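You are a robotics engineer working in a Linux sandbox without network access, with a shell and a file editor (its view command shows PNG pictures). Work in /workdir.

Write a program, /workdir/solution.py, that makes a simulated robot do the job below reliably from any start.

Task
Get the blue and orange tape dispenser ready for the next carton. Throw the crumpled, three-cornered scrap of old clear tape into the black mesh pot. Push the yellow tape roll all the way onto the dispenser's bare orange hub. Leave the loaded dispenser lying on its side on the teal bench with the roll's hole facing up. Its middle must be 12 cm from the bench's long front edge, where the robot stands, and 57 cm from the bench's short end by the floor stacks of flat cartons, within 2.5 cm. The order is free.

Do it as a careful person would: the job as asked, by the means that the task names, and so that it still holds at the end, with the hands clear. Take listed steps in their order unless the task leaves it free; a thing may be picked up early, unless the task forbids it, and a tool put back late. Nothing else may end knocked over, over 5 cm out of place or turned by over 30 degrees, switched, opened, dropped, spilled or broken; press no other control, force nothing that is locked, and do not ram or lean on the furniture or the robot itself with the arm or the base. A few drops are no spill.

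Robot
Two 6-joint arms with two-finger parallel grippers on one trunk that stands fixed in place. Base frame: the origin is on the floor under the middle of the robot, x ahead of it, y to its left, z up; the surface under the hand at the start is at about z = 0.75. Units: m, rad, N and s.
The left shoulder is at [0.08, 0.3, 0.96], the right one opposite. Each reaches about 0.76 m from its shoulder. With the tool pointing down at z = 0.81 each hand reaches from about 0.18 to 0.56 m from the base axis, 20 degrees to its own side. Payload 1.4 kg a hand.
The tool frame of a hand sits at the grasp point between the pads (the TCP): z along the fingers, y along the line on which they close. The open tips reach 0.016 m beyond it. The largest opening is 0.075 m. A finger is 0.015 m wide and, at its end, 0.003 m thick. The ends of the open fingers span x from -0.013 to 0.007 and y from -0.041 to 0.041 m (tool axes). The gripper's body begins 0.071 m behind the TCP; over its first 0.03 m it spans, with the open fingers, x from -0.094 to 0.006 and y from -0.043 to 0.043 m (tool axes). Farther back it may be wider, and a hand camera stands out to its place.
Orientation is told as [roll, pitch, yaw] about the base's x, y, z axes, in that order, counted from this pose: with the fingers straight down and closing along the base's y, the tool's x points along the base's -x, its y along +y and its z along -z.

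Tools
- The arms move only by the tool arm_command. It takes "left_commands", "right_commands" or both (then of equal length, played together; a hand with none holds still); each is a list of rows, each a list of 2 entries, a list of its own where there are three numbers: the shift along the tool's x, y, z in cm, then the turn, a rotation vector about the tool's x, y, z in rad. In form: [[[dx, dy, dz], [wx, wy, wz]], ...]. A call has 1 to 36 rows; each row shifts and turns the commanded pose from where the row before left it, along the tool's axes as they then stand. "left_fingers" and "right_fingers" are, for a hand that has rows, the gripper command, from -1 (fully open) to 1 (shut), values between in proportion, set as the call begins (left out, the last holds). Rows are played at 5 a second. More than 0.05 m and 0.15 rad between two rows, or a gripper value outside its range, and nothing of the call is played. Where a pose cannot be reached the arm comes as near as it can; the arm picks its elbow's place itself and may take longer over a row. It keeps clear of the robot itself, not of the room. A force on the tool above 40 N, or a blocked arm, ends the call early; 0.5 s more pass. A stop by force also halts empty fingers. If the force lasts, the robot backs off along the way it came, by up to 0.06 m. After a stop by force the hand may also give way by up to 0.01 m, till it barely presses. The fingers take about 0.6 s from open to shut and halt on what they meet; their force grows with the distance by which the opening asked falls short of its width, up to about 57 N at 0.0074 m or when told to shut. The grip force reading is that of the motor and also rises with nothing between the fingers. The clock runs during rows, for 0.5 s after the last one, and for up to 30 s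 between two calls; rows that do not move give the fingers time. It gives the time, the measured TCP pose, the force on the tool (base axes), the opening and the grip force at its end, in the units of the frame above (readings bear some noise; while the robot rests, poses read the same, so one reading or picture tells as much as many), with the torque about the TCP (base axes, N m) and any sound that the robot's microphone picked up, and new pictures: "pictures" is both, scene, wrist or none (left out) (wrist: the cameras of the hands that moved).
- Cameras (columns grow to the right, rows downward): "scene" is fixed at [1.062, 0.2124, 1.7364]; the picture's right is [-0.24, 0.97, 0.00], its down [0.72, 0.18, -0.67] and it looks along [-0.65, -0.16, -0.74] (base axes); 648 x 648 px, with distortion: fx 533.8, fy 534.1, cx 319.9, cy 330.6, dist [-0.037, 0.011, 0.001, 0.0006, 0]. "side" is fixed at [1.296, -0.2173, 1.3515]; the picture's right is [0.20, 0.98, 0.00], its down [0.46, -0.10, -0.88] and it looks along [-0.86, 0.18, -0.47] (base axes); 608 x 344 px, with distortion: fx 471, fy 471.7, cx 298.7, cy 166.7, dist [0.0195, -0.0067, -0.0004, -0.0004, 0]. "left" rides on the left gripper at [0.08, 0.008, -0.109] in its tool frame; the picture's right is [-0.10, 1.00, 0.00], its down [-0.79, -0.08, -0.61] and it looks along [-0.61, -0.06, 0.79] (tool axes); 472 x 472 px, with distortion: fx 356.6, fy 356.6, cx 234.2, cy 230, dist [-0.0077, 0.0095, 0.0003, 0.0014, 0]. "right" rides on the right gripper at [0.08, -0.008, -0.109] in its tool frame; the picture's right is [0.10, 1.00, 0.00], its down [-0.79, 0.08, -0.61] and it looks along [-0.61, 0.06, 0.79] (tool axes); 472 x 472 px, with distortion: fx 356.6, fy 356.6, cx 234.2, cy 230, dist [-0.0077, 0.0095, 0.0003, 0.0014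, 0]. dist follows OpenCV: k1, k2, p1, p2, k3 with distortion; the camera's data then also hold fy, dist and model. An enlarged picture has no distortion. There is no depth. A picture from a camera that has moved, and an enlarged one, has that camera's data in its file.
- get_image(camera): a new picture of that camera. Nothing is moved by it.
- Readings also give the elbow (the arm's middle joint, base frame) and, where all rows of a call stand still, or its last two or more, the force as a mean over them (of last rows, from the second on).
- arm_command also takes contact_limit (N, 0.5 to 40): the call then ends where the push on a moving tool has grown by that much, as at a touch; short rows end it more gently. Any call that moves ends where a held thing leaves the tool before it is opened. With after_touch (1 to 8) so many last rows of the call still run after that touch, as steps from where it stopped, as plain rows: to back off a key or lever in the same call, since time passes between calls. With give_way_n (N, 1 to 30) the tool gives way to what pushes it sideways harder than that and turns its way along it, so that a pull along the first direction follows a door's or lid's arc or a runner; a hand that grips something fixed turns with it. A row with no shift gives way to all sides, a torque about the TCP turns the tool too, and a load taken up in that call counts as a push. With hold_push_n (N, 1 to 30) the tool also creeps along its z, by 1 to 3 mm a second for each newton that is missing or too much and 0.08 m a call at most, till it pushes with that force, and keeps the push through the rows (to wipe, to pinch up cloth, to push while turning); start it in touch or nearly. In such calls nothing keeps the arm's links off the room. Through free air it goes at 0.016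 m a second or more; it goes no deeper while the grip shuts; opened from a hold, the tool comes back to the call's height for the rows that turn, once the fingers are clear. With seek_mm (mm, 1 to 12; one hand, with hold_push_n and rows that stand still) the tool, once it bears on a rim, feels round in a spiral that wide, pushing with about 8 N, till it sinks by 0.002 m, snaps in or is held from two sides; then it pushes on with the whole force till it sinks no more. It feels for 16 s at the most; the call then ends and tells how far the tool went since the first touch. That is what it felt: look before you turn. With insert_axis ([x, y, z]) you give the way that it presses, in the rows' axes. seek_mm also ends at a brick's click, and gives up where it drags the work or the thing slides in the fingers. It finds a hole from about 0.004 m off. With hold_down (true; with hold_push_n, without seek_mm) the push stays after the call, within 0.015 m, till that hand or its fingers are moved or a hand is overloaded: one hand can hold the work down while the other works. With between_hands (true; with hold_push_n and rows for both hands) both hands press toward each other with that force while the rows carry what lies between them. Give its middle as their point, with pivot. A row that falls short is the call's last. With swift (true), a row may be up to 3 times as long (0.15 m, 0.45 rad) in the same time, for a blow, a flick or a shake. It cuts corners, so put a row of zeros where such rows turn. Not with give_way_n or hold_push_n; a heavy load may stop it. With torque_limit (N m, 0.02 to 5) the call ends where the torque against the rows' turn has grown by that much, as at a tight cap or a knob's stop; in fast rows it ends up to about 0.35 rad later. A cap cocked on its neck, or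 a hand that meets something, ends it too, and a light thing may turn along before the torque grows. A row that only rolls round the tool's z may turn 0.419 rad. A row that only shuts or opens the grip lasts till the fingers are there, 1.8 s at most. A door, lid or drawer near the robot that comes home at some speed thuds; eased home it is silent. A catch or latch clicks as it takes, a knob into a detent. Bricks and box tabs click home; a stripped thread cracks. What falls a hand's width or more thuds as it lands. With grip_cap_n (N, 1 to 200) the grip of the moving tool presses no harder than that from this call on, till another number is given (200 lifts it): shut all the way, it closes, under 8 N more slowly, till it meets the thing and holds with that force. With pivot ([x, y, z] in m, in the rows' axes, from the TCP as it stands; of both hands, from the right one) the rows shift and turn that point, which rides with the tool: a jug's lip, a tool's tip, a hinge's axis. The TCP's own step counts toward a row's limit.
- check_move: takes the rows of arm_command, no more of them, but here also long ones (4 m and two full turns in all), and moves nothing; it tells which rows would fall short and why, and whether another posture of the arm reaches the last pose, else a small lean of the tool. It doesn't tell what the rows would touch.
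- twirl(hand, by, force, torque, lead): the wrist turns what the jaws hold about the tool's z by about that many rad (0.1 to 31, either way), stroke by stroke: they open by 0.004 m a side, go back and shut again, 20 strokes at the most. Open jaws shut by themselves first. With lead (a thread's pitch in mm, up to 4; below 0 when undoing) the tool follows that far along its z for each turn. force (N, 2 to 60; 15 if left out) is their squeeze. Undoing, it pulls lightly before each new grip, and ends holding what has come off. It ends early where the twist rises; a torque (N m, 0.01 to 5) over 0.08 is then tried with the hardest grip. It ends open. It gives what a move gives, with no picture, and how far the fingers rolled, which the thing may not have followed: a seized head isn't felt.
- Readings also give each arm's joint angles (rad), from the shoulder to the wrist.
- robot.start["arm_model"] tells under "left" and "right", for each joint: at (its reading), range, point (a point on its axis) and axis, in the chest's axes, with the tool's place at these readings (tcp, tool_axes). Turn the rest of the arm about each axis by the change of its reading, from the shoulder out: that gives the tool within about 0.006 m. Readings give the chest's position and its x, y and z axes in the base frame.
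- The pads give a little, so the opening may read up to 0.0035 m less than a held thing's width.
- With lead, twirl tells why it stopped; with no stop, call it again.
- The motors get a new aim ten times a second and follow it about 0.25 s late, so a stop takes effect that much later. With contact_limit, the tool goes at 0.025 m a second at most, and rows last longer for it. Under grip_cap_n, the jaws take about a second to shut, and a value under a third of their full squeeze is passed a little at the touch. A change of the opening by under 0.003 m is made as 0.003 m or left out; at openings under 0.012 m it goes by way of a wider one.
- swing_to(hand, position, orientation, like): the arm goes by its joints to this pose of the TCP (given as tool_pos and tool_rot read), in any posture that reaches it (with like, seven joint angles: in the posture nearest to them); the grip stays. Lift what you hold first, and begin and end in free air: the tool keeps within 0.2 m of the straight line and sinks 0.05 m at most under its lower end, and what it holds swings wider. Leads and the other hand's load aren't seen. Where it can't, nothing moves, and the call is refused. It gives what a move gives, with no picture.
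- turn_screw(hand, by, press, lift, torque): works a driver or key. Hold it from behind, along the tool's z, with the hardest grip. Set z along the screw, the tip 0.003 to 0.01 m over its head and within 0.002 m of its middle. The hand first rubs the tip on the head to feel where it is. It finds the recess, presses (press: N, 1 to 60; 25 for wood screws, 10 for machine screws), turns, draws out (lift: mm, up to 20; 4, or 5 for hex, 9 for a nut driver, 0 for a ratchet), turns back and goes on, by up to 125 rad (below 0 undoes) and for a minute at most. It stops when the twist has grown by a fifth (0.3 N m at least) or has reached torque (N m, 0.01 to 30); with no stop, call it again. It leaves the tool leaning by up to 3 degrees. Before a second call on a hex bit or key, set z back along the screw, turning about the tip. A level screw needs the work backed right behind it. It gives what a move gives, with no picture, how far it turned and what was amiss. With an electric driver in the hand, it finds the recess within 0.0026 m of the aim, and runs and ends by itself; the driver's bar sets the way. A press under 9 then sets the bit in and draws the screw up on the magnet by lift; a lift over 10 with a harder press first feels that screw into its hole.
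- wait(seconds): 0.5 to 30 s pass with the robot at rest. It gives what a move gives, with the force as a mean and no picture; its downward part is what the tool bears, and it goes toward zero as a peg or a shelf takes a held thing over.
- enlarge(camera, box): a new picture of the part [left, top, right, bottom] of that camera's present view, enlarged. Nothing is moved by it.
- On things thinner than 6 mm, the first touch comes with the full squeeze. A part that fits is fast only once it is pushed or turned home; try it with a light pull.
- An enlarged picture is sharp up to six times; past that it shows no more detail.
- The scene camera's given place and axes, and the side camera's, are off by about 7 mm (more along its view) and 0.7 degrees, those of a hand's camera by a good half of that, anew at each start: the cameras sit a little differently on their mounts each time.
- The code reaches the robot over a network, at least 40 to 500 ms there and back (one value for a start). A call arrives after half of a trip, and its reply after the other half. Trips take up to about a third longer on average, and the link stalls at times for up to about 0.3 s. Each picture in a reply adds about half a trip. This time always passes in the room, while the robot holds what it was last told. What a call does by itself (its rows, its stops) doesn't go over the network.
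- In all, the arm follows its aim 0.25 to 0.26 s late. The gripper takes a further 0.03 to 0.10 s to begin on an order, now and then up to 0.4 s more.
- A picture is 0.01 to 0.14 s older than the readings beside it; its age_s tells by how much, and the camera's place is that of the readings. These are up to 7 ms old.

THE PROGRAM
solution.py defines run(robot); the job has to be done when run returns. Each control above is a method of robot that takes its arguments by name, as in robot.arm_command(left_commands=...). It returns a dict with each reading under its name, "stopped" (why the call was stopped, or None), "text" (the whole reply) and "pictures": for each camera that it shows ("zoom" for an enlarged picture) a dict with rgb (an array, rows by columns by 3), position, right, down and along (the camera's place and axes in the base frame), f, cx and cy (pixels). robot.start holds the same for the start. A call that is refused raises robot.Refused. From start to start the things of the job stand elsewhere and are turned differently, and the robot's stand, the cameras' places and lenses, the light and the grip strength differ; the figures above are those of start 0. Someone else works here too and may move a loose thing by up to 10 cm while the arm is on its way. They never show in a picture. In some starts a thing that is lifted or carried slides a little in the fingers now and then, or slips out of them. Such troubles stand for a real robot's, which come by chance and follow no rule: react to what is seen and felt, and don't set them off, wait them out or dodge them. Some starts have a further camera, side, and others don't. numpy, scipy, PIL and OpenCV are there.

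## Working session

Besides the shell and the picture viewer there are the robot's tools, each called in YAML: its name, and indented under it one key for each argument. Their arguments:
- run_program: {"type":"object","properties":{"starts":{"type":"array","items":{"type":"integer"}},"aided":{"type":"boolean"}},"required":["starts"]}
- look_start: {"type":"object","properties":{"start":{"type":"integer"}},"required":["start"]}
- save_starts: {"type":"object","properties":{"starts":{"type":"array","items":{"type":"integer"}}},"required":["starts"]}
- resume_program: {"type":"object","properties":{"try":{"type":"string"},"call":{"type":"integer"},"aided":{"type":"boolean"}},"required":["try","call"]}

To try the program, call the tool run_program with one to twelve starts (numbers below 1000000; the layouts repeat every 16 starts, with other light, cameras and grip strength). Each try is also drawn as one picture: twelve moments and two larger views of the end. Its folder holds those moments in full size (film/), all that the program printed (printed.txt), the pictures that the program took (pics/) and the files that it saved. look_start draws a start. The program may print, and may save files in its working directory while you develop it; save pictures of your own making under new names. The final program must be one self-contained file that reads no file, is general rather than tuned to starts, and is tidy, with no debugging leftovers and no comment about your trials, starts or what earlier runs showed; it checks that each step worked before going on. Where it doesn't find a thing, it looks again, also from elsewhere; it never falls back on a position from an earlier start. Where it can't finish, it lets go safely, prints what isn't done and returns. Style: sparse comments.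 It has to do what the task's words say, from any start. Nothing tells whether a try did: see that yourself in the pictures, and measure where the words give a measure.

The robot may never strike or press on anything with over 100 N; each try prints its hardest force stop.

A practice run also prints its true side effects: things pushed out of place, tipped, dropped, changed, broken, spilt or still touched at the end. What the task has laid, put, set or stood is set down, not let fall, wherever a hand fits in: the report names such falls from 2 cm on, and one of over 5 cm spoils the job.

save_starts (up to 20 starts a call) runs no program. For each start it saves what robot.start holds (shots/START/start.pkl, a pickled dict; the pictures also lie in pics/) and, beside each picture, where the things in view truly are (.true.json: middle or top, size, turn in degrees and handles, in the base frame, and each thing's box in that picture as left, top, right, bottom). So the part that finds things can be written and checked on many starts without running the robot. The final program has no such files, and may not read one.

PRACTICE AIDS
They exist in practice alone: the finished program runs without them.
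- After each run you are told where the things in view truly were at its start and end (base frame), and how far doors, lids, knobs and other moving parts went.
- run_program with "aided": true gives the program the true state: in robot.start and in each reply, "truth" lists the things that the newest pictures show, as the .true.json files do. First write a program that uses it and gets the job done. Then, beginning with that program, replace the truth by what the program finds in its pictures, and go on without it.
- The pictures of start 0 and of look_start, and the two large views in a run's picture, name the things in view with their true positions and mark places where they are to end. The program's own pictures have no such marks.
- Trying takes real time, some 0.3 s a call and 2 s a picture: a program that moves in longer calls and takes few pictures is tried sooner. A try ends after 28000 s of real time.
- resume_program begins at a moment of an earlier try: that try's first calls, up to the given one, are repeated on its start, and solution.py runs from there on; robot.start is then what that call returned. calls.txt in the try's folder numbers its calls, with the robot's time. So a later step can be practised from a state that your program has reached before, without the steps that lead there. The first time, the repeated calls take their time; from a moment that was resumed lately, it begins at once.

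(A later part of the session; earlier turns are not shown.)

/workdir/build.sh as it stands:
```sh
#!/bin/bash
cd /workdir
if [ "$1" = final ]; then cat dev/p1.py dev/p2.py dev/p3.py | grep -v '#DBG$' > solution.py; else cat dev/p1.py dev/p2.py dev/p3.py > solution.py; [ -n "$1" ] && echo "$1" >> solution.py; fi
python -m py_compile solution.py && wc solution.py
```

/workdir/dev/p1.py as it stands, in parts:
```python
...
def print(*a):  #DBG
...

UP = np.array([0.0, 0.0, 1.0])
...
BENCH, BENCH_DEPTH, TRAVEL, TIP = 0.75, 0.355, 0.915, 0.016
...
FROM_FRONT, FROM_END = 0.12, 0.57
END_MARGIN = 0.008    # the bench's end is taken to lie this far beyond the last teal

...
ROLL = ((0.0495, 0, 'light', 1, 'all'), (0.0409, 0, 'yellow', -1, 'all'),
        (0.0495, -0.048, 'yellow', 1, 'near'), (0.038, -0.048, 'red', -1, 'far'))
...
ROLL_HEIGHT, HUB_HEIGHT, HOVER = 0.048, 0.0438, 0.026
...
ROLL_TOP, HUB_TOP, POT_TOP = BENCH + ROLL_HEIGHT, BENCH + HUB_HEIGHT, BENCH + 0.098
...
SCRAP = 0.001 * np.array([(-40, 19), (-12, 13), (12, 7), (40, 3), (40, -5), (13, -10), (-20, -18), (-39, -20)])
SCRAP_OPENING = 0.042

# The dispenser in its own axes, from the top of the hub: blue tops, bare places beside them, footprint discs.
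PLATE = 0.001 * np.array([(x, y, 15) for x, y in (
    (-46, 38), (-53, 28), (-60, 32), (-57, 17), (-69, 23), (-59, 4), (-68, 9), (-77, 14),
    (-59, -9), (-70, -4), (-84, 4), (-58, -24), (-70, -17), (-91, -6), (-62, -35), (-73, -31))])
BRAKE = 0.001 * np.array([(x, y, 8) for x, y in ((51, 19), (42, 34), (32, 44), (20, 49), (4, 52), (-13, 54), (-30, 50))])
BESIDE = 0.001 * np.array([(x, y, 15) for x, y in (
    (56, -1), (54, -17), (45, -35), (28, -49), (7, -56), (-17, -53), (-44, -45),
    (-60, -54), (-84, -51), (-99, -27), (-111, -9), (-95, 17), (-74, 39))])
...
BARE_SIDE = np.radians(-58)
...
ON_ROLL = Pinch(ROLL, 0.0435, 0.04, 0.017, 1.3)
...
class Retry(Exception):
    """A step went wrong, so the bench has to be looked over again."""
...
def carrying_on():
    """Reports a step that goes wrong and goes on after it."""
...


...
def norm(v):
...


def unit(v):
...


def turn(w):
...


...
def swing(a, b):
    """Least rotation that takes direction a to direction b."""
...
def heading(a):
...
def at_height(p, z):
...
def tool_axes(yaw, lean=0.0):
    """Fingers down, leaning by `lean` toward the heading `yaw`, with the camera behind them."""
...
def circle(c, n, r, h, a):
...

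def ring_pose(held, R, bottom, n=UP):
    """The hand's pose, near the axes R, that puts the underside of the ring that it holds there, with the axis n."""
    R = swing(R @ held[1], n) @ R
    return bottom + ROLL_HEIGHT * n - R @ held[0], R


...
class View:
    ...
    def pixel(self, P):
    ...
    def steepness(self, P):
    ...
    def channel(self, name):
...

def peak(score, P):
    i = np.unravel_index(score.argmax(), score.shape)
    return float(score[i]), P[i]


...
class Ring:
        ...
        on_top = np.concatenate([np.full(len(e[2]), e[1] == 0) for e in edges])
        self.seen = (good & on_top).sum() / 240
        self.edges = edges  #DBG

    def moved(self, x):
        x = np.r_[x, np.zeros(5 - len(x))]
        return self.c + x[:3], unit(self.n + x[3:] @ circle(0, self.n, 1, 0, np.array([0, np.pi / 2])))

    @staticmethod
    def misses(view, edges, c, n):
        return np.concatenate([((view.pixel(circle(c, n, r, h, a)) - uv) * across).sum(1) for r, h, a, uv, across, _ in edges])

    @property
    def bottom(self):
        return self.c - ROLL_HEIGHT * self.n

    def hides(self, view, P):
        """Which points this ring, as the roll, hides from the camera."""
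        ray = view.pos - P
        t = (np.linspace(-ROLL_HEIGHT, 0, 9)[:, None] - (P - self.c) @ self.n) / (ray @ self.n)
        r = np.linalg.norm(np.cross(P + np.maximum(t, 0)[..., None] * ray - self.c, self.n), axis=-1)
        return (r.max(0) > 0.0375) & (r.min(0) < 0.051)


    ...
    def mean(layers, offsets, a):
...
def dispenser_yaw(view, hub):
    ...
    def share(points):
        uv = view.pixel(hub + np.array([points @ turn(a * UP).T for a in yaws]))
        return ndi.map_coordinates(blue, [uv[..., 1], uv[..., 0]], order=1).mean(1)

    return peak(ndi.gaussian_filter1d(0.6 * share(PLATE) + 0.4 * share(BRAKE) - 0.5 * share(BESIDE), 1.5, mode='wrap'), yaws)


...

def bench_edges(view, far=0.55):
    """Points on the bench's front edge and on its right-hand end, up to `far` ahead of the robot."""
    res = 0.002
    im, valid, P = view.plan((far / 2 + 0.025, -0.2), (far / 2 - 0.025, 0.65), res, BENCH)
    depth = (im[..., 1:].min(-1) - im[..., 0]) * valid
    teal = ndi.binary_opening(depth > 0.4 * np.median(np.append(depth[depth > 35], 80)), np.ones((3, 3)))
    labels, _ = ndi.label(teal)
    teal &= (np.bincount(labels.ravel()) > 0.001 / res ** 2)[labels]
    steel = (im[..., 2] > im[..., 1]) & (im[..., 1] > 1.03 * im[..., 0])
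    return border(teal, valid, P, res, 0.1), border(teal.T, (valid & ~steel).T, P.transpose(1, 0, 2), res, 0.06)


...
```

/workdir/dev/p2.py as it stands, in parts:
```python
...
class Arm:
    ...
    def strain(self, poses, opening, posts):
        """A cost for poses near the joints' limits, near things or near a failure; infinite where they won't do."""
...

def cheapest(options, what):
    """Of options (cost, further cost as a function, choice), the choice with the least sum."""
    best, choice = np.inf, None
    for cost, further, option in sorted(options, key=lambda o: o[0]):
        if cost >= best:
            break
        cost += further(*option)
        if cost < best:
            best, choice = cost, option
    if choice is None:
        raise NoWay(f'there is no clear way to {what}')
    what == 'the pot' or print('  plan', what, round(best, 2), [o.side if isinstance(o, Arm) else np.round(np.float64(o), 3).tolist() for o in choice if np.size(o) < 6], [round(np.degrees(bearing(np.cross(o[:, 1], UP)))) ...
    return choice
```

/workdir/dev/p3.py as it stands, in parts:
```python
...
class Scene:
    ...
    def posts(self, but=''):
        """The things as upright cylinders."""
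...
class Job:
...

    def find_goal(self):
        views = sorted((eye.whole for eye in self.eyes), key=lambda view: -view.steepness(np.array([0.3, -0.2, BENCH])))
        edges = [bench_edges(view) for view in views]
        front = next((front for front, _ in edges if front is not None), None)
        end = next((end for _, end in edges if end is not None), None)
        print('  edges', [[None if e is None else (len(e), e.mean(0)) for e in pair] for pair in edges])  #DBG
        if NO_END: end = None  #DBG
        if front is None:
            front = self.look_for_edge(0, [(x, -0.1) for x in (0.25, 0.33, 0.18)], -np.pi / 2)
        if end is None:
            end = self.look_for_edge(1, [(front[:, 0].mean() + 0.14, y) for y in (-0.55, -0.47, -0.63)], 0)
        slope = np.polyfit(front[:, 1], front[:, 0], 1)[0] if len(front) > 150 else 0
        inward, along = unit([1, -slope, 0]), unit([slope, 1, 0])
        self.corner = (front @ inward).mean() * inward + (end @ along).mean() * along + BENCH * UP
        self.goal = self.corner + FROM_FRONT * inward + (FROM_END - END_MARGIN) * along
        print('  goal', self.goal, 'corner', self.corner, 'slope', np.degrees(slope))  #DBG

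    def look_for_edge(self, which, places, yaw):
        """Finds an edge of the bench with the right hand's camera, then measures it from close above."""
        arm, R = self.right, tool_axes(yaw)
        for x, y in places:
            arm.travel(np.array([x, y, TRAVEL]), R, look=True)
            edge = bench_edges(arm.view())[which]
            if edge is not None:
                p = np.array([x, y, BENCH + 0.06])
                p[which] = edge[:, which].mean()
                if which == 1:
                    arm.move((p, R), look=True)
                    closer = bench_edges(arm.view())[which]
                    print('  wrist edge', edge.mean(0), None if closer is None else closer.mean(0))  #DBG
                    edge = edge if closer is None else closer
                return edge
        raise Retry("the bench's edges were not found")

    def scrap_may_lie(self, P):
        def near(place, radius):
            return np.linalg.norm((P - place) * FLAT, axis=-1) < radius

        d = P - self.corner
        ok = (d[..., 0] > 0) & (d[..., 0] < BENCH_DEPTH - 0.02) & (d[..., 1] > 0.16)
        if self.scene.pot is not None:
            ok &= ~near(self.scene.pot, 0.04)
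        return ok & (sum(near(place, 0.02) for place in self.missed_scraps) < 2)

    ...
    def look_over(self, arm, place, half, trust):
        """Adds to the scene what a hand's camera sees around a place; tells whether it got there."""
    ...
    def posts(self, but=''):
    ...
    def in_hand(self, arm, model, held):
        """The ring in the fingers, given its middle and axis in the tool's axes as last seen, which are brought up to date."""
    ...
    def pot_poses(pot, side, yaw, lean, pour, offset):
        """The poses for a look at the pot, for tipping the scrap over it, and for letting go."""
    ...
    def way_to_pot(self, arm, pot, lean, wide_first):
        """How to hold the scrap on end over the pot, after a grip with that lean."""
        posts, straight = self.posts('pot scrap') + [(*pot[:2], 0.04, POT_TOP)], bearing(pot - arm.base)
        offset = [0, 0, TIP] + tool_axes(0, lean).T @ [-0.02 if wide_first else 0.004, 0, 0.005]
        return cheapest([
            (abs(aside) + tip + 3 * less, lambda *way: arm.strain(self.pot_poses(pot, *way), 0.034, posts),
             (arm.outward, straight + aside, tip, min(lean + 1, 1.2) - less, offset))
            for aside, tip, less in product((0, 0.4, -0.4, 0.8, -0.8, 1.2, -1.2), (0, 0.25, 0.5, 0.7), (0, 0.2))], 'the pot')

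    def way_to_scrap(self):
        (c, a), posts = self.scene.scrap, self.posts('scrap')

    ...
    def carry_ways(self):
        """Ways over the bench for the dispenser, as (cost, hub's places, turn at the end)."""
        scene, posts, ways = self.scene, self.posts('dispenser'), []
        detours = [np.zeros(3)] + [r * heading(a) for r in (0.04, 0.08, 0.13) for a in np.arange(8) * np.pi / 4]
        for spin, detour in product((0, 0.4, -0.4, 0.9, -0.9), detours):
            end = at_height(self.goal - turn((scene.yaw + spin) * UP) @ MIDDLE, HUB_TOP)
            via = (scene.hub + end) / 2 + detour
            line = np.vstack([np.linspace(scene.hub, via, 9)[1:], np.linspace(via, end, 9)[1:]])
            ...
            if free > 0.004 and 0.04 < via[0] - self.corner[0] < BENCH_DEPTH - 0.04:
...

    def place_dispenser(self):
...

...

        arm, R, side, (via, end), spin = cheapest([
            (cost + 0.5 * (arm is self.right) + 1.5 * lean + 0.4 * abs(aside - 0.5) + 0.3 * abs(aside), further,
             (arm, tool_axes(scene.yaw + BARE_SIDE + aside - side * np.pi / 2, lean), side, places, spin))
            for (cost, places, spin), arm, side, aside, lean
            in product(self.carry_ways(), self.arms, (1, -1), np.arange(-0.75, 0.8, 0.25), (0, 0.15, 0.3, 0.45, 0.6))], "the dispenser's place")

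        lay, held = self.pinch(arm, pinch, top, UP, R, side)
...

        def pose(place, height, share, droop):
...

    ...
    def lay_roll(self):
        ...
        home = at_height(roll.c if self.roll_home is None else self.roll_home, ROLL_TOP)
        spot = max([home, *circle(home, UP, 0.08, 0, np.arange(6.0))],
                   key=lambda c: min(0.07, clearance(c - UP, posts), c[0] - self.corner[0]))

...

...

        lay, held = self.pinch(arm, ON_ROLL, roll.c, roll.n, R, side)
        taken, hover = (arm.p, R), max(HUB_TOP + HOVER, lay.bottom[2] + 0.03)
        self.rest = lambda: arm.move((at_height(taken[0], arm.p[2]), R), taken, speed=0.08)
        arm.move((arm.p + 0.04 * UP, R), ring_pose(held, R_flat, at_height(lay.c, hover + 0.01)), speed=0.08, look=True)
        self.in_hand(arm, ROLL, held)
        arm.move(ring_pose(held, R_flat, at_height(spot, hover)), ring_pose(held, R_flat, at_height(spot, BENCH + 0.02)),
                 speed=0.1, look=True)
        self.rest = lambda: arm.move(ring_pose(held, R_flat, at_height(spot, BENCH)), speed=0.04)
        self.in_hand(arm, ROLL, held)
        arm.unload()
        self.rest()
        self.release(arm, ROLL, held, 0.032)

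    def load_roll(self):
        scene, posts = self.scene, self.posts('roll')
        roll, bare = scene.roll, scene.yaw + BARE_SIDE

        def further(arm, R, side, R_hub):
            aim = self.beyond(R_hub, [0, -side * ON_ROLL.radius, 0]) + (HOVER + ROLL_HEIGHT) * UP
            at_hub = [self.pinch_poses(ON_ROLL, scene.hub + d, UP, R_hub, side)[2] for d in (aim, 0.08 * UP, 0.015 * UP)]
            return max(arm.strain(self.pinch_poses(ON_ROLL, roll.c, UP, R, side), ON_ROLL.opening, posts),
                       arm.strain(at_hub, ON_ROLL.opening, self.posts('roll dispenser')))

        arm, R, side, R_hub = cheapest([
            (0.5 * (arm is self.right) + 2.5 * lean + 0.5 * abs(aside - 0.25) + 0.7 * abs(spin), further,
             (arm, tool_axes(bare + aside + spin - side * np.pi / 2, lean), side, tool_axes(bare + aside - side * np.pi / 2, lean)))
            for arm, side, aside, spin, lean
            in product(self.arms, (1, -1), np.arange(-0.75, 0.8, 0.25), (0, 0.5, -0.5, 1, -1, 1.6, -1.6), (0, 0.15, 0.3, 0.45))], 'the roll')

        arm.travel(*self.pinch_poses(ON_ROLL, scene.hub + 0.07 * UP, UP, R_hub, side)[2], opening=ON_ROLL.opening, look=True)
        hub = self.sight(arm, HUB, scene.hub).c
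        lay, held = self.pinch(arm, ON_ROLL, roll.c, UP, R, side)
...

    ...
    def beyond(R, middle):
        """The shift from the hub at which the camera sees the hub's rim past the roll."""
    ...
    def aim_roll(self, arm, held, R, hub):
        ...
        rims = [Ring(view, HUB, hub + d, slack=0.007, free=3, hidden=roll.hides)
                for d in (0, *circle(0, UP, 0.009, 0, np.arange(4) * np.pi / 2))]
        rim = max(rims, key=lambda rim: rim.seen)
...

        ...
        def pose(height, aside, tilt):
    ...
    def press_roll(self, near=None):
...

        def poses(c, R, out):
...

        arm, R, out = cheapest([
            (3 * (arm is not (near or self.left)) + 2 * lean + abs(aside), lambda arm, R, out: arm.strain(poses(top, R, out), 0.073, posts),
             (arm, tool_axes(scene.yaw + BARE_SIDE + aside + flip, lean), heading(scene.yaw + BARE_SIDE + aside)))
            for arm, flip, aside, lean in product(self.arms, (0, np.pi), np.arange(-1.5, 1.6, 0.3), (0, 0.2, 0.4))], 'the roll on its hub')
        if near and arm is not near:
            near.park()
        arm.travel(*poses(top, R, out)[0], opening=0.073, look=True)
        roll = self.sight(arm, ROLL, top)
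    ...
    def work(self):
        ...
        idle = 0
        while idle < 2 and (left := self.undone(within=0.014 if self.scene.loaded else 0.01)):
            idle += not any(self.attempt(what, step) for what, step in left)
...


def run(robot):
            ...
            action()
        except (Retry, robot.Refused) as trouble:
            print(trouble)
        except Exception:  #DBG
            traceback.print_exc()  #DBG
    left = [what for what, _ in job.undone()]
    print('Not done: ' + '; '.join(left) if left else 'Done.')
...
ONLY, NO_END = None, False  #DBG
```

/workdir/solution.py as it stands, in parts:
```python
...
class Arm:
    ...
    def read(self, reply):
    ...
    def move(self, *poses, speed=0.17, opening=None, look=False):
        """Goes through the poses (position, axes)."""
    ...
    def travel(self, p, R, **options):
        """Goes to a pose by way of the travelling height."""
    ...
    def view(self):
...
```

View /workdir/v/a.png

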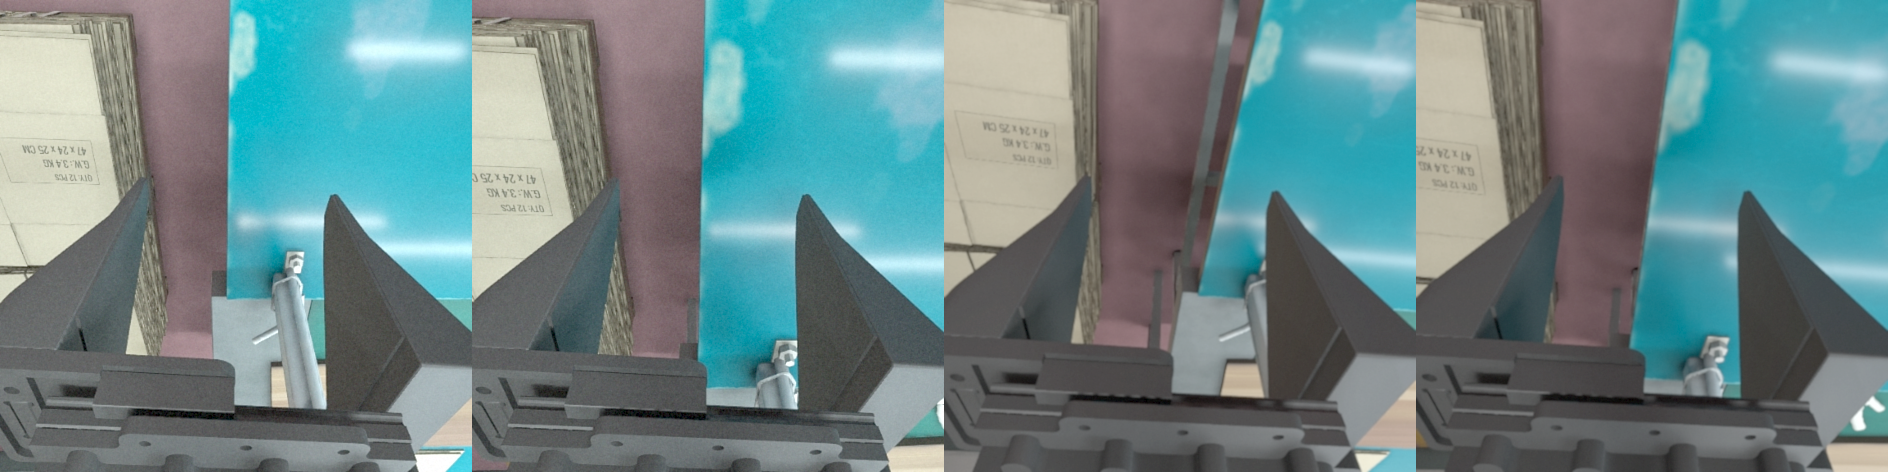

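```bash
cd /workdir; python - <<'E'
p=open('dev/p3.py').read()
old=p[p.index('    def find_goal'):p.index('    def scrap_may_lie')]
new='''    def find_goal(self):
        front = self.find_edge(0, 0.55, [(x, -0.1) for x in (0.25, 0.33, 0.2)], -np.pi / 2)
        x = front[:, 0].mean()
        end = self.find_edge(1, x + BENCH_DEPTH - 0.01, [(x + 0.06, y) for y in (-0.55, -0.47, -0.63)], 0)
        slope = np.polyfit(front[:, 1], front[:, 0], 1)[0] if len(front) > 150 else 0
        inward, along = unit([1, -slope, 0]), unit([slope, 1, 0])
        self.corner = (front @ inward).mean() * inward + (end @ along).mean() * along + BENCH * UP
        self.goal = self.corner + FROM_FRONT * inward + (FROM_END - END_MARGIN) * along
        print('  goal', self.goal, 'corner', self.corner, 'slope', np.degrees(slope), len(front), len(end))  #DBG

    def find_edge(self, which, far, places, yaw):
        """The bench's front edge (0) or end (1), from a fixed camera or else from the right hand's."""
        for eye in sorted(self.eyes, key=lambda eye: -eye.whole.steepness(np.array([0.3, -0.2, BENCH]))):
            edge = bench_edges(eye.whole, far)[which]
            if NO_END and which: edge = None  #DBG
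            if edge is not None:
                return edge
        arm, R = self.right, tool_axes(yaw)
        for x, y in places:
            with carrying_on():
                arm.travel(np.array([x, y, TRAVEL]), R, look=True)
                edge = bench_edges(arm.view(), far)[which]
                if edge is not None and which == 1:
                    arm.move((np.array([x, edge[:, 1].mean(), BENCH + 0.06]), R), look=True)
                    closer = bench_edges(arm.view(), far)[which]
                    print('  wrist edge', edge.mean(0), None if closer is None else closer.mean(0))  #DBG
                    edge = edge if closer is None else closer
            if edge is not None:
                return edge
        raise Retry("the bench's edges were not found")

'''
p=p.replace(old,new)
p=p.replace("        for eye in sorted(self.eyes, key=lambda eye: -eye.whole.steepness(np.array([0.3, -0.2, BENCH]))):\n            edge","        for eye in sorted(self.eyes, key=lambda eye: -eye.whole.steepness(np.array([0.3, -0.2, BENCH]))):\n            edge")
p=p.replace("within=0.014 if self.scene.loaded else 0.01","within=0.013 if self.scene.loaded else 0.01")
open('dev/p3.py','w').write(p)
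p=open('dev/p1.py').read()
p=p.replace("END_MARGIN = 0.008    # the bench's end is taken to lie this far beyond the last teal","END_MARGIN = 0.01    # the bench ends between the last teal and the edge of the steel plate that stands out past it")
p=p.replace("def bench_edges(view, far=0.55):","def bench_edges(view, far):")
open('dev/p1.py','w').write(p)
E
./build.sh final; awk 'length>120 {print FILENAME":"FNR": "length": "$0}' solution.py; python -m pyflakes solution.py 2>&1 | head; python -m pycodestyle --version 2>&1 | head -1
```

```text
 1385  8891 67242 solution.py
solution.py:42: 121: BRAKE = 0.001 * np.array([(x, y, 8) for x, y in ((51, 19), (42, 34), (32, 44), (20, 49), (4, 52), (-13, 54), (-30, 50))])
solution.py:262: 130:         outer, inner = (ndi.map_coordinates(light, [q[..., 1], q[..., 0]], order=1) for q in (uv + width * out, uv - width * out))
solution.py:289: 123:         q = uv[:, None, None] + s[:, None, None] * across[:, None, None] + np.arange(-1, 2)[:, None] * along[:, None, None]
solution.py:318: 121:                 np.zeros(free if step else min(free, 3)), loss='cauchy', f_scale=reach / 5, x_scale='jac', max_nfev=12).x
solution.py:330: 127:         return np.concatenate([((view.pixel(circle(c, n, r, h, a)) - uv) * across).sum(1) for r, h, a, uv, across, _ in edges])
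solution.py:470: 125:     return peak(ndi.gaussian_filter1d(0.6 * share(PLATE) + 0.4 * share(BRAKE) - 0.5 * share(BESIDE), 1.5, mode='wrap'), yaws)
solution.py:589: 126:         """Fits the offsets to sightings of level rings: (joint readings, middle and axis in the tool's axes, true middle)."""
solution.py:922: 121:             any(self.look_over(arm, place, 0.15, 2) for arm in sorted(self.arms, key=lambda arm: norm(arm.base - place)))
solution.py:1032: 127:         """The ring in the fingers, given its middle and axis in the tool's axes as last seen, which are brought up to date."""
solution.py:1038: 124:                      for drop, tilt in ((0.006, 0.15), (0.014, 0.3)) for d in circle(0, UP, 1, 0, np.arange(4) * np.pi / 2)]
solution.py:1067: 125:             for aside, tip, less in product((0, 0.4, -0.4, 0.8, -0.8, 1.2, -1.2), (0, 0.25, 0.5, 0.7), (0, 0.2))], 'the pot')
solution.py:1085: 131:             (2 * (arm is self.left) + (2 if (lean > 0) == wide_first else 6) * abs(lean) + 2 * abs(skew) + 30 * cant ** 2, further,
solution.py:1165: 144:             in product(self.carry_ways(), self.arms, (1, -1), np.arange(-0.75, 0.8, 0.25), (0, 0.15, 0.3, 0.45, 0.6))], "the dispenser's place")
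solution.py:1197: 122:             poses = self.pinch_poses(ON_ROLL, roll.c, roll.n, R, side) + self.pinch_poses(ON_ROLL, spot, UP, R_flat, side)
solution.py:1204: 128:             in product(self.arms, (1, -1), np.arange(16) * np.pi / 8, (0, 0.25, 0.5, 0.75), (0, 1.2, -1.2))], 'the fallen roll')
solution.py:1211: 121:         arm.move(ring_pose(held, R_flat, at_height(spot, hover)), ring_pose(held, R_flat, at_height(spot, BENCH + 0.02)),
solution.py:1225: 121:             at_hub = [self.pinch_poses(ON_ROLL, scene.hub + d, UP, R_hub, side)[2] for d in (aim, 0.08 * UP, 0.015 * UP)]
solution.py:1231: 132:              (arm, tool_axes(bare + aside + spin - side * np.pi / 2, lean), side, tool_axes(bare + aside - side * np.pi / 2, lean)))
solution.py:1233: 141:             in product(self.arms, (1, -1), np.arange(-0.75, 0.8, 0.25), (0, 0.5, -0.5, 1, -1, 1.6, -1.6), (0, 0.15, 0.3, 0.45))], 'the roll')
solution.py:1235: 125:         arm.travel(*self.pinch_poses(ON_ROLL, scene.hub + 0.07 * UP, UP, R_hub, side)[2], opening=ON_ROLL.opening, look=True)
solution.py:1243: 127:                 arm.move(ring_pose(held, arm.R, at_height(here, hover)), ring_pose(held, R, at_height(home, hover)), speed=0.1)
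solution.py:1288: 122:         arm.move(pose(low, 0.006, 10), pose(low, -0.0065, 10), pose(low - 0.006, -0.004, 3), pose(low - 0.017, -0.001, 0),
solution.py:1294: 121:         """Pushes the roll with two fingertips till it snaps home; if nothing is heard, its height over the hub tells."""
solution.py:1303: 140:             (3 * (arm is not (near or self.left)) + 2 * lean + abs(aside), lambda arm, R, out: arm.strain(poses(top, R, out), 0.073, posts),
solution.py:1305: 139:             for arm, flip, aside, lean in product(self.arms, (0, np.pi), np.arange(-1.5, 1.6, 0.3), (0, 0.2, 0.4))], 'the roll on its hub')
solution.py:1346: 125:             left.append(('the roll is not home on the hub', ready and (self.press_roll if scene.loaded else self.load_roll)))
python3.13: No module named pyflakes
python3.13: No module named pycodestyle
```

```bash
cd /workdir; cat > /tmp/tidy.py <<'E'
def edit(path, pairs):
    p=open(path).read()
    for old,new in pairs:
        assert p.count(old)==1,(p.count(old),old)
        p=p.replace(old,new)
    open(path,'w').write(p)

edit('dev/p1.py',[
("""BRAKE = 0.001 * np.array([(x, y, 8) for x, y in ((51, 19), (42, 34), (32, 44), (20, 49), (4, 52), (-13, 54), (-30, 50))])
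""","""BRAKE = 0.001 * np.array([(x, y, 8) for x, y in (
    (51, 19), (42, 34), (32, 44), (20, 49), (4, 52), (-13, 54), (-30, 50))])
"""),
("""        outer, inner = (ndi.map_coordinates(light, [q[..., 1], q[..., 0]], order=1) for q in (uv + width * out, uv - width * out))
        score, shift = peak(np.clip(outer - inner, -0.1, 0.5).mean((1, 2, 3)), shifts)
""","""        rise = values_at(light, uv + width * out) - values_at(light, uv - width * out)
        score, shift = peak(np.clip(rise, -0.1, 0.5).mean((1, 2, 3)), shifts)
"""),
("""def peak(score, P):
""","""def values_at(im, uv, mode='constant'):
    return ndi.map_coordinates(im, [uv[..., 1], uv[..., 0]], order=1, mode=mode)


def peak(score, P):
"""),
("""        q = uv[:, None, None] + s[:, None, None] * across[:, None, None] + np.arange(-1, 2)[:, None] * along[:, None, None]
        profile = ndi.map_coordinates(view.channel(channel), [q[..., 1], q[..., 0]], order=1, mode='nearest').mean(2)
""","""        lines = uv[:, None] + s[:, None] * across[:, None]
        profile = sum(values_at(view.channel(channel), lines + k * along[:, None], 'nearest') for k in (-1, 0, 1)) / 3
"""),
("""                np.zeros(free if step else min(free, 3)), loss='cauchy', f_scale=reach / 5, x_scale='jac', max_nfev=12).x
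""","""                np.zeros(free if step else min(free, 3)),
                loss='cauchy', f_scale=reach / 5, x_scale='jac', max_nfev=12).x
"""),
("""        return np.concatenate([((view.pixel(circle(c, n, r, h, a)) - uv) * across).sum(1) for r, h, a, uv, across, _ in edges])
""","""        return np.concatenate([((view.pixel(circle(c, n, r, h, a)) - uv) * across).sum(1)
                               for r, h, a, uv, across, _ in edges])
"""),
("""        uv = view.pixel(hub + np.array([points @ turn(a * UP).T for a in yaws]))
        return ndi.map_coordinates(blue, [uv[..., 1], uv[..., 0]], order=1).mean(1)

    return peak(ndi.gaussian_filter1d(0.6 * share(PLATE) + 0.4 * share(BRAKE) - 0.5 * share(BESIDE), 1.5, mode='wrap'), yaws)
""","""        return values_at(blue, view.pixel(hub + np.array([points @ turn(a * UP).T for a in yaws]))).mean(1)

    score = 0.6 * share(PLATE) + 0.4 * share(BRAKE) - 0.5 * share(BESIDE)
    return peak(ndi.gaussian_filter1d(score, 1.5, mode='wrap'), yaws)
"""),
("""def ring_pose(held, R, bottom, n=UP):
""","""def round_about(c, r, count):
    return circle(c, UP, r, 0, np.arange(count) * 2 * np.pi / count)


def ring_pose(held, R, bottom, n=UP):
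"""),
])

edit('dev/p2.py',[
('''"""Fits the offsets to sightings of level rings: (joint readings, middle and axis in the tool's axes, true middle)."""''',
 '''"""Fits the offsets to sightings of level rings: (joint readings, middle and axis in the tool, true middle)."""'''),
('''def cheapest(options, what):
    """Of options (cost, further cost as a function, choice), the choice with the least sum."""
    best, choice = np.inf, None
    for cost, further, option in sorted(options, key=lambda o: o[0]):
''','''def cheapest(what, further, options):
    """Of options (cost, choice), the choice for which the cost and further(*choice) add up to the least."""
    best, choice = np.inf, None
    for cost, option in sorted(options, key=lambda o: o[0]):
'''),
])

edit('dev/p3.py',[
("""            any(self.look_over(arm, place, 0.15, 2) for arm in sorted(self.arms, key=lambda arm: norm(arm.base - place)))
""","""            for arm in sorted(self.arms, key=lambda arm: norm(arm.base - place)):
                if self.look_over(arm, place, 0.15, 2):
                    break
"""),
('''"""The ring in the fingers, given its middle and axis in the tool's axes as last seen, which are brought up to date."""''',
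 '''"""The ring in the fingers; `held`, its middle and axis in the tool's axes, is brought up to date."""'''),
("for d in circle(0, UP, 1, 0, np.arange(4) * np.pi / 2)]","for d in round_about(0, 1, 4)]"),
("for d in (0, *circle(0, UP, 0.009, 0, np.arange(4) * np.pi / 2))]","for d in (0, *round_about(0, 0.009, 4))]"),
("*circle(home, UP, 0.08, 0, np.arange(6.0))]","*round_about(home, 0.08, 6)]"),
("""        return cheapest([
            (abs(aside) + tip + 3 * less, lambda *way: arm.strain(self.pot_poses(pot, *way), 0.034, posts),
             (arm.outward, straight + aside, tip, min(lean + 1, 1.2) - less, offset))
            for aside, tip, less in product((0, 0.4, -0.4, 0.8, -0.8, 1.2, -1.2), (0, 0.25, 0.5, 0.7), (0, 0.2))], 'the pot')
""","""        return cheapest('the pot', lambda *way: arm.strain(self.pot_poses(pot, *way), 0.034, posts), [
            (abs(aside) + tip + 3 * less, (arm.outward, straight + aside, tip, min(lean + 1, 1.2) - less, offset))
            for aside, tip, less in product(either_way(0.4, 0.8, 1.2), (0, 0.25, 0.5, 0.7), (0, 0.2))])
"""),
("""        return cheapest([
            (2 * (arm is self.left) + (2 if (lean > 0) == wide_first else 6) * abs(lean) + 2 * abs(skew) + 30 * cant ** 2, further,
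             (arm, tool_axes(a + skew + np.pi * (not wide_first), lean) @ turn([cant, 0, 0]), lean, wide_first))
            for arm, wide_first, lean, skew, cant
            in product(self.arms, (False, True), (0, 0.1, -0.1, 0.2, -0.2, 0.4, -0.4, 0.6), (0, 0.2, -0.2, 0.4, -0.4),
                       (0, 0.1, -0.1, 0.2, -0.2))], 'the scrap')
""","""        return cheapest('the scrap', further, [
            (2 * (arm is self.left) + (2 if (lean > 0) == wide else 6) * abs(lean) + 2 * abs(skew) + 30 * cant ** 2,
             (arm, tool_axes(a + skew + np.pi * (not wide), lean) @ turn([cant, 0, 0]), lean, wide))
            for arm, wide, lean, skew, cant in product(
                self.arms, (False, True), (*either_way(0.1, 0.2, 0.4), 0.6), either_way(0.2, 0.4), either_way(0.1, 0.2))])
"""),
("for spin, detour in product((0, 0.4, -0.4, 0.9, -0.9), detours):","for spin, detour in product(either_way(0.4, 0.9), detours):"),
("""        arm, R, side, (via, end), spin = cheapest([
            (cost + 0.5 * (arm is self.right) + 1.5 * lean + 0.4 * abs(aside - 0.5) + 0.3 * abs(aside), further,
             (arm, tool_axes(scene.yaw + BARE_SIDE + aside - side * np.pi / 2, lean), side, places, spin))
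            for (cost, places, spin), arm, side, aside, lean
            in product(self.carry_ways(), self.arms, (1, -1), np.arange(-0.75, 0.8, 0.25), (0, 0.15, 0.3, 0.45, 0.6))], "the dispenser's place")
""","""        arm, R, side, (via, end), spin = cheapest("the dispenser's place", further, [
            (cost + 0.5 * (arm is self.right) + 1.5 * lean + 0.4 * abs(aside - 0.5) + 0.3 * abs(aside),
             (arm, self.pinch_axes(scene.bare_side + aside, side, lean), side, places, spin))
            for (cost, places, spin), arm, side, aside, lean in product(
                self.carry_ways(), self.arms, (1, -1), np.arange(-0.75, 0.8, 0.25), (0, 0.15, 0.3, 0.45, 0.6))])
"""),
("""    @property
    def roll_astray""","""    @property
    def bare_side(self):
        return self.yaw + BARE_SIDE

    @property
    def roll_astray"""),
("""    @staticmethod
    def pinch_poses(""","""    @staticmethod
    def pinch_axes(outward, side, lean):
        \"\"\"The tool's axes for a pinch on the part of a level ring that faces the heading `outward`.\"\"\"
        return tool_axes(outward - side * np.pi / 2, lean)

    @staticmethod
    def pinch_poses("""),
("""            poses = self.pinch_poses(ON_ROLL, roll.c, roll.n, R, side) + self.pinch_poses(ON_ROLL, spot, UP, R_flat, side)
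            return arm.strain(poses, ON_ROLL.opening, posts)

        arm, R, side, R_flat = cheapest([
            (3 * lean + 0.5 * abs(spin), further,
             (arm, swing(UP, roll.n) @ tool_axes(yaw, lean), side, tool_axes(yaw + spin, lean)))
            for arm, side, yaw, lean, spin
            in product(self.arms, (1, -1), np.arange(16) * np.pi / 8, (0, 0.25, 0.5, 0.75), (0, 1.2, -1.2))], 'the fallen roll')
""","""            taking = self.pinch_poses(ON_ROLL, roll.c, roll.n, R, side)
            return arm.strain(taking + self.pinch_poses(ON_ROLL, spot, UP, R_flat, side), ON_ROLL.opening, posts)

        arm, R, side, R_flat = cheapest('the fallen roll', further, [
            (3 * lean + 0.5 * abs(spin),
             (arm, swing(UP, roll.n) @ tool_axes(yaw, lean), side, tool_axes(yaw + spin, lean)))
            for arm, side, yaw, lean, spin in product(
                self.arms, (1, -1), np.arange(16) * np.pi / 8, (0, 0.25, 0.5, 0.75), either_way(1.2))])
"""),
("""        taken, hover = (arm.p, R), max(HUB_TOP + HOVER, lay.bottom[2] + 0.03)
        self.rest = lambda: arm.move((at_height(taken[0], arm.p[2]), R), taken, speed=0.08)
        arm.move((arm.p + 0.04 * UP, R), ring_pose(held, R_flat, at_height(lay.c, hover + 0.01)), speed=0.08, look=True)
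        self.in_hand(arm, ROLL, held)
        arm.move(ring_pose(held, R_flat, at_height(spot, hover)), ring_pose(held, R_flat, at_height(spot, BENCH + 0.02)),
                 speed=0.1, look=True)
        self.rest = lambda: arm.move(ring_pose(held, R_flat, at_height(spot, BENCH)), speed=0.04)
""","""        taken, hover = (arm.p, R), max(HUB_TOP + HOVER, lay.bottom[2] + 0.03)

        def flat(place, z):
            return ring_pose(held, R_flat, at_height(place, z))

        self.rest = lambda: arm.move((at_height(taken[0], arm.p[2]), R), taken, speed=0.08)
        arm.move((arm.p + 0.04 * UP, R), flat(lay.c, hover + 0.01), speed=0.08, look=True)
        self.in_hand(arm, ROLL, held)
        arm.move(flat(spot, hover), flat(spot, BENCH + 0.02), speed=0.1, look=True)
        self.rest = lambda: arm.move(flat(spot, BENCH), speed=0.04)
"""),
("""        roll, bare = scene.roll, scene.yaw + BARE_SIDE

        def further(arm, R, side, R_hub):
            aim = self.beyond(R_hub, [0, -side * ON_ROLL.radius, 0]) + (HOVER + ROLL_HEIGHT) * UP
            at_hub = [self.pinch_poses(ON_ROLL, scene.hub + d, UP, R_hub, side)[2] for d in (aim, 0.08 * UP, 0.015 * UP)]
            return max(arm.strain(self.pinch_poses(ON_ROLL, roll.c, UP, R, side), ON_ROLL.opening, posts),
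                       arm.strain(at_hub, ON_ROLL.opening, self.posts('roll dispenser')))

        arm, R, side, R_hub = cheapest([
            (0.5 * (arm is self.right) + 2.5 * lean + 0.5 * abs(aside - 0.25) + 0.7 * abs(spin), further,
             (arm, tool_axes(bare + aside + spin - side * np.pi / 2, lean), side, tool_axes(bare + aside - side * np.pi / 2, lean)))
            for arm, side, aside, spin, lean
            in product(self.arms, (1, -1), np.arange(-0.75, 0.8, 0.25), (0, 0.5, -0.5, 1, -1, 1.6, -1.6), (0, 0.15, 0.3, 0.45))], 'the roll')

        arm.travel(*self.pinch_poses(ON_ROLL, scene.hub + 0.07 * UP, UP, R_hub, side)[2], opening=ON_ROLL.opening, look=True)
""","""        roll, bare = scene.roll, scene.bare_side

        def over_hub(shift, R, side):
            return self.pinch_poses(ON_ROLL, scene.hub + shift, UP, R, side)[2]

        def further(arm, R, side, R_hub):
            aim = self.beyond(R_hub, [0, -side * ON_ROLL.radius, 0]) + (HOVER + ROLL_HEIGHT) * UP
            at_hub = [over_hub(shift, R_hub, side) for shift in (aim, 0.08 * UP, 0.015 * UP)]
            return max(arm.strain(self.pinch_poses(ON_ROLL, roll.c, UP, R, side), ON_ROLL.opening, posts),
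                       arm.strain(at_hub, ON_ROLL.opening, self.posts('roll dispenser')))

        arm, R, side, R_hub = cheapest('the roll', further, [
            (0.5 * (arm is self.right) + 2.5 * lean + 0.5 * abs(aside - 0.25) + 0.7 * abs(spin),
             (arm, self.pinch_axes(bare + aside + spin, side, lean), side, self.pinch_axes(bare + aside, side, lean)))
            for arm, side, aside, spin, lean in product(
                self.arms, (1, -1), np.arange(-0.75, 0.8, 0.25), either_way(0.5, 1, 1.6), (0, 0.15, 0.3, 0.45))])

        arm.travel(*over_hub(0.07 * UP, R_hub, side), opening=ON_ROLL.opening, look=True)
"""),
("""                arm.move(ring_pose(held, arm.R, at_height(here, hover)), ring_pose(held, R, at_height(home, hover)), speed=0.1)
""","""                arm.move(ring_pose(held, arm.R, at_height(here, hover)), ring_pose(held, R, at_height(home, hover)),
                         speed=0.1)
"""),
("""        arm.move(pose(low, 0.006, 10), pose(low, -0.0065, 10), pose(low - 0.006, -0.004, 3), pose(low - 0.017, -0.001, 0),
                 speed=0.025, look=True)
""","""        arm.move(pose(low, 0.006, 10), pose(low, -0.0065, 10),
                 pose(low - 0.006, -0.004, 3), pose(low - 0.017, -0.001, 0), speed=0.025, look=True)
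"""),
('''"""Pushes the roll with two fingertips till it snaps home; if nothing is heard, its height over the hub tells."""''',
 '''"""Pushes the roll with two fingertips till it snaps home; if nothing is heard, its height tells."""'''),
("""        arm, R, out = cheapest([
            (3 * (arm is not (near or self.left)) + 2 * lean + abs(aside), lambda arm, R, out: arm.strain(poses(top, R, out), 0.073, posts),
             (arm, tool_axes(scene.yaw + BARE_SIDE + aside + flip, lean), heading(scene.yaw + BARE_SIDE + aside)))
            for arm, flip, aside, lean in product(self.arms, (0, np.pi), np.arange(-1.5, 1.6, 0.3), (0, 0.2, 0.4))], 'the roll on its hub')
""","""        def further(arm, R, out):
            return arm.strain(poses(top, R, out), PRESS_OPENING, posts)

        arm, R, out = cheapest('the roll on its hub', further, [
            (3 * (arm is not (near or self.left)) + 2 * lean + abs(aside),
             (arm, tool_axes(scene.bare_side + aside + flip, lean), heading(scene.bare_side + aside)))
            for arm, flip, aside, lean in product(self.arms, (0, np.pi), np.arange(-1.5, 1.6, 0.3), (0, 0.2, 0.4))])
"""),
("opening=0.073, look=True)","opening=PRESS_OPENING, look=True)"),
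("""            left.append(('the roll is not home on the hub', ready and (self.press_roll if scene.loaded else self.load_roll)))
""","""            step = self.press_roll if scene.loaded else self.load_roll
            left.append(('the roll is not home on the hub', ready and step))
"""),
("""        except (Retry, robot.Refused) as trouble:
            print(trouble)
        except Exception:  #DBG
            traceback.print_exc()  #DBG
""","""        except Exception as trouble:
            print(f'{action.__name__} was broken off: {trouble!r}')
            traceback.print_exc()  #DBG
"""),
])
edit('dev/p1.py',[("SCRAP_OPENING = 0.042\n","SCRAP_OPENING, PRESS_OPENING = 0.042, 0.073\n")])
edit('dev/p2.py',[("def cheapest(","def either_way(*angles):\n    return [0, *(sign * angle for angle in angles for sign in (1, -1))]\n\n\ndef cheapest(")])
E
python /tmp/tidy.py && ./build.sh final && awk 'length>120 {print FNR": "length": "$0}' solution.py; grep -n "ONLY\|NO_END\|LOG\|DBG\|pickle\|traceback\|builtins" solution.py; sed -n 1,60p solution.py
```

```text
 1420  8914 67754 solution.py
1113: 122:                 self.arms, (False, True), (*either_way(0.1, 0.2, 0.4), 0.6), either_way(0.2, 0.4), either_way(0.1, 0.2))])
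"""Bins the tape scrap, sets the dispenser on its place and pushes the new roll onto the hub."""
from collections import Counter, namedtuple
from contextlib import contextmanager
from copy import copy
from functools import cache
from itertools import product

import cv2
import numpy as np
from scipy import ndimage as ndi, optimize
from scipy.spatial.transform import Rotation

UP = np.array([0.0, 0.0, 1.0])
FLAT = np.array([1.0, 1.0, 0.0])
DOWNWARD = np.diag([-1.0, 1.0, -1.0])
STILL = [[0, 0, 0], [0, 0, 0]]
CAMERA = np.array([0.08, 0.0, -0.109])
BENCH, BENCH_DEPTH, TRAVEL, TIP = 0.75, 0.355, 0.915, 0.016
BEAM = np.array([0.17, 0.86])    # front and top of the beam that carries the arms

FROM_FRONT, FROM_END = 0.12, 0.57
END_MARGIN = 0.01    # the bench ends between the last teal and the edge of the steel plate that stands out past it

# Circles of a round thing: radius, height over its top, channel, +1 if brighter inside, which arc shows.
ROLL = ((0.0495, 0, 'light', 1, 'all'), (0.0409, 0, 'yellow', -1, 'all'),
        (0.0495, -0.048, 'yellow', 1, 'near'), (0.038, -0.048, 'red', -1, 'far'))
HUB = ((0.036, 0, 'red', 1, 'all'), (0.0324, 0, 'red', -1, 'all'),
       (0.031, -0.0428, 'red', -1, 'far'), (0.0426, -0.0433, 'red', 1, 'near'))
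HUB_IN_BORE = ((0.036, 0, 'orange', 1, 'all'), (0.0324, 0, 'red', -1, 'all'), (0.031, -0.0428, 'orange', -1, 'far'))
ROLL_HEIGHT, HUB_HEIGHT, HOVER = 0.048, 0.0438, 0.026
SEATED = 0.0113    # of the roll's top over the hub's, once it has snapped home
ROLL_TOP, HUB_TOP, POT_TOP = BENCH + ROLL_HEIGHT, BENCH + HUB_HEIGHT, BENCH + 0.098

# The scrap's outline, its point along x.
SCRAP = 0.001 * np.array([(-40, 19), (-12, 13), (12, 7), (40, 3), (40, -5), (13, -10), (-20, -18), (-39, -20)])
SCRAP_OPENING, PRESS_OPENING = 0.042, 0.073

# The dispenser in its own axes, from the top of the hub: blue tops, bare places beside them, footprint discs.
PLATE = 0.001 * np.array([(x, y, 15) for x, y in (
    (-46, 38), (-53, 28), (-60, 32), (-57, 17), (-69, 23), (-59, 4), (-68, 9), (-77, 14),
    (-59, -9), (-70, -4), (-84, 4), (-58, -24), (-70, -17), (-91, -6), (-62, -35), (-73, -31))])
BRAKE = 0.001 * np.array([(x, y, 8) for x, y in (
    (51, 19), (42, 34), (32, 44), (20, 49), (4, 52), (-13, 54), (-30, 50))])
BESIDE = 0.001 * np.array([(x, y, 15) for x, y in (
    (56, -1), (54, -17), (45, -35), (28, -49), (7, -56), (-17, -53), (-44, -45),
    (-60, -54), (-84, -51), (-99, -27), (-111, -9), (-95, 17), (-74, 39))])
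FOOTPRINT = 0.001 * np.array([(0, 2, 55), (-68, -10, 34), (-52, 22, 27)])
MIDDLE = np.array([-0.027, 0.002, 0.0])
BARE_SIDE = np.radians(-58)

# A fingertip's outline as the hand's camera sees it, in the tool's axes, from its inner face.
FINGER = 0.001 * np.array([(6.5, 7.5, -11), (6.5, 1.5, 15), (6.5, 0, 15), (-5.5, 0, 15), (-25.5, 0, -11)])

# A pinch on a ring's wall: its mean radius, the opening before, how deep the tips go, the weight borne.
Pinch = namedtuple('Pinch', 'model radius opening depth weight')
ON_HUB = Pinch(HUB, 0.034, 0.03, 0.022, 2.2)
ON_ROLL = Pinch(ROLL, 0.0435, 0.04, 0.017, 1.3)
ON_BOTH = Pinch(ROLL, 0.041, 0.044, 0.028, 3.5)
```

```bash
cd /workdir; python - <<'E'
p=open('dev/p3.py').read()
old="""            for arm, wide, lean, skew, cant in product(
                self.arms, (False, True), (*either_way(0.1, 0.2, 0.4), 0.6), either_way(0.2, 0.4), either_way(0.1, 0.2))])
"""
new="""            for arm, wide, lean in product(self.arms, (False, True), (*either_way(0.1, 0.2, 0.4), 0.6))
            for skew, cant in product(either_way(0.2, 0.4), either_way(0.1, 0.2))])
"""
assert old in p
open('dev/p3.py','w').write(p.replace(old,new))
E
./build.sh "ONLY=['scene']; NO_END=True"
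```

```text
 1462  9375 71945 solution.py
```

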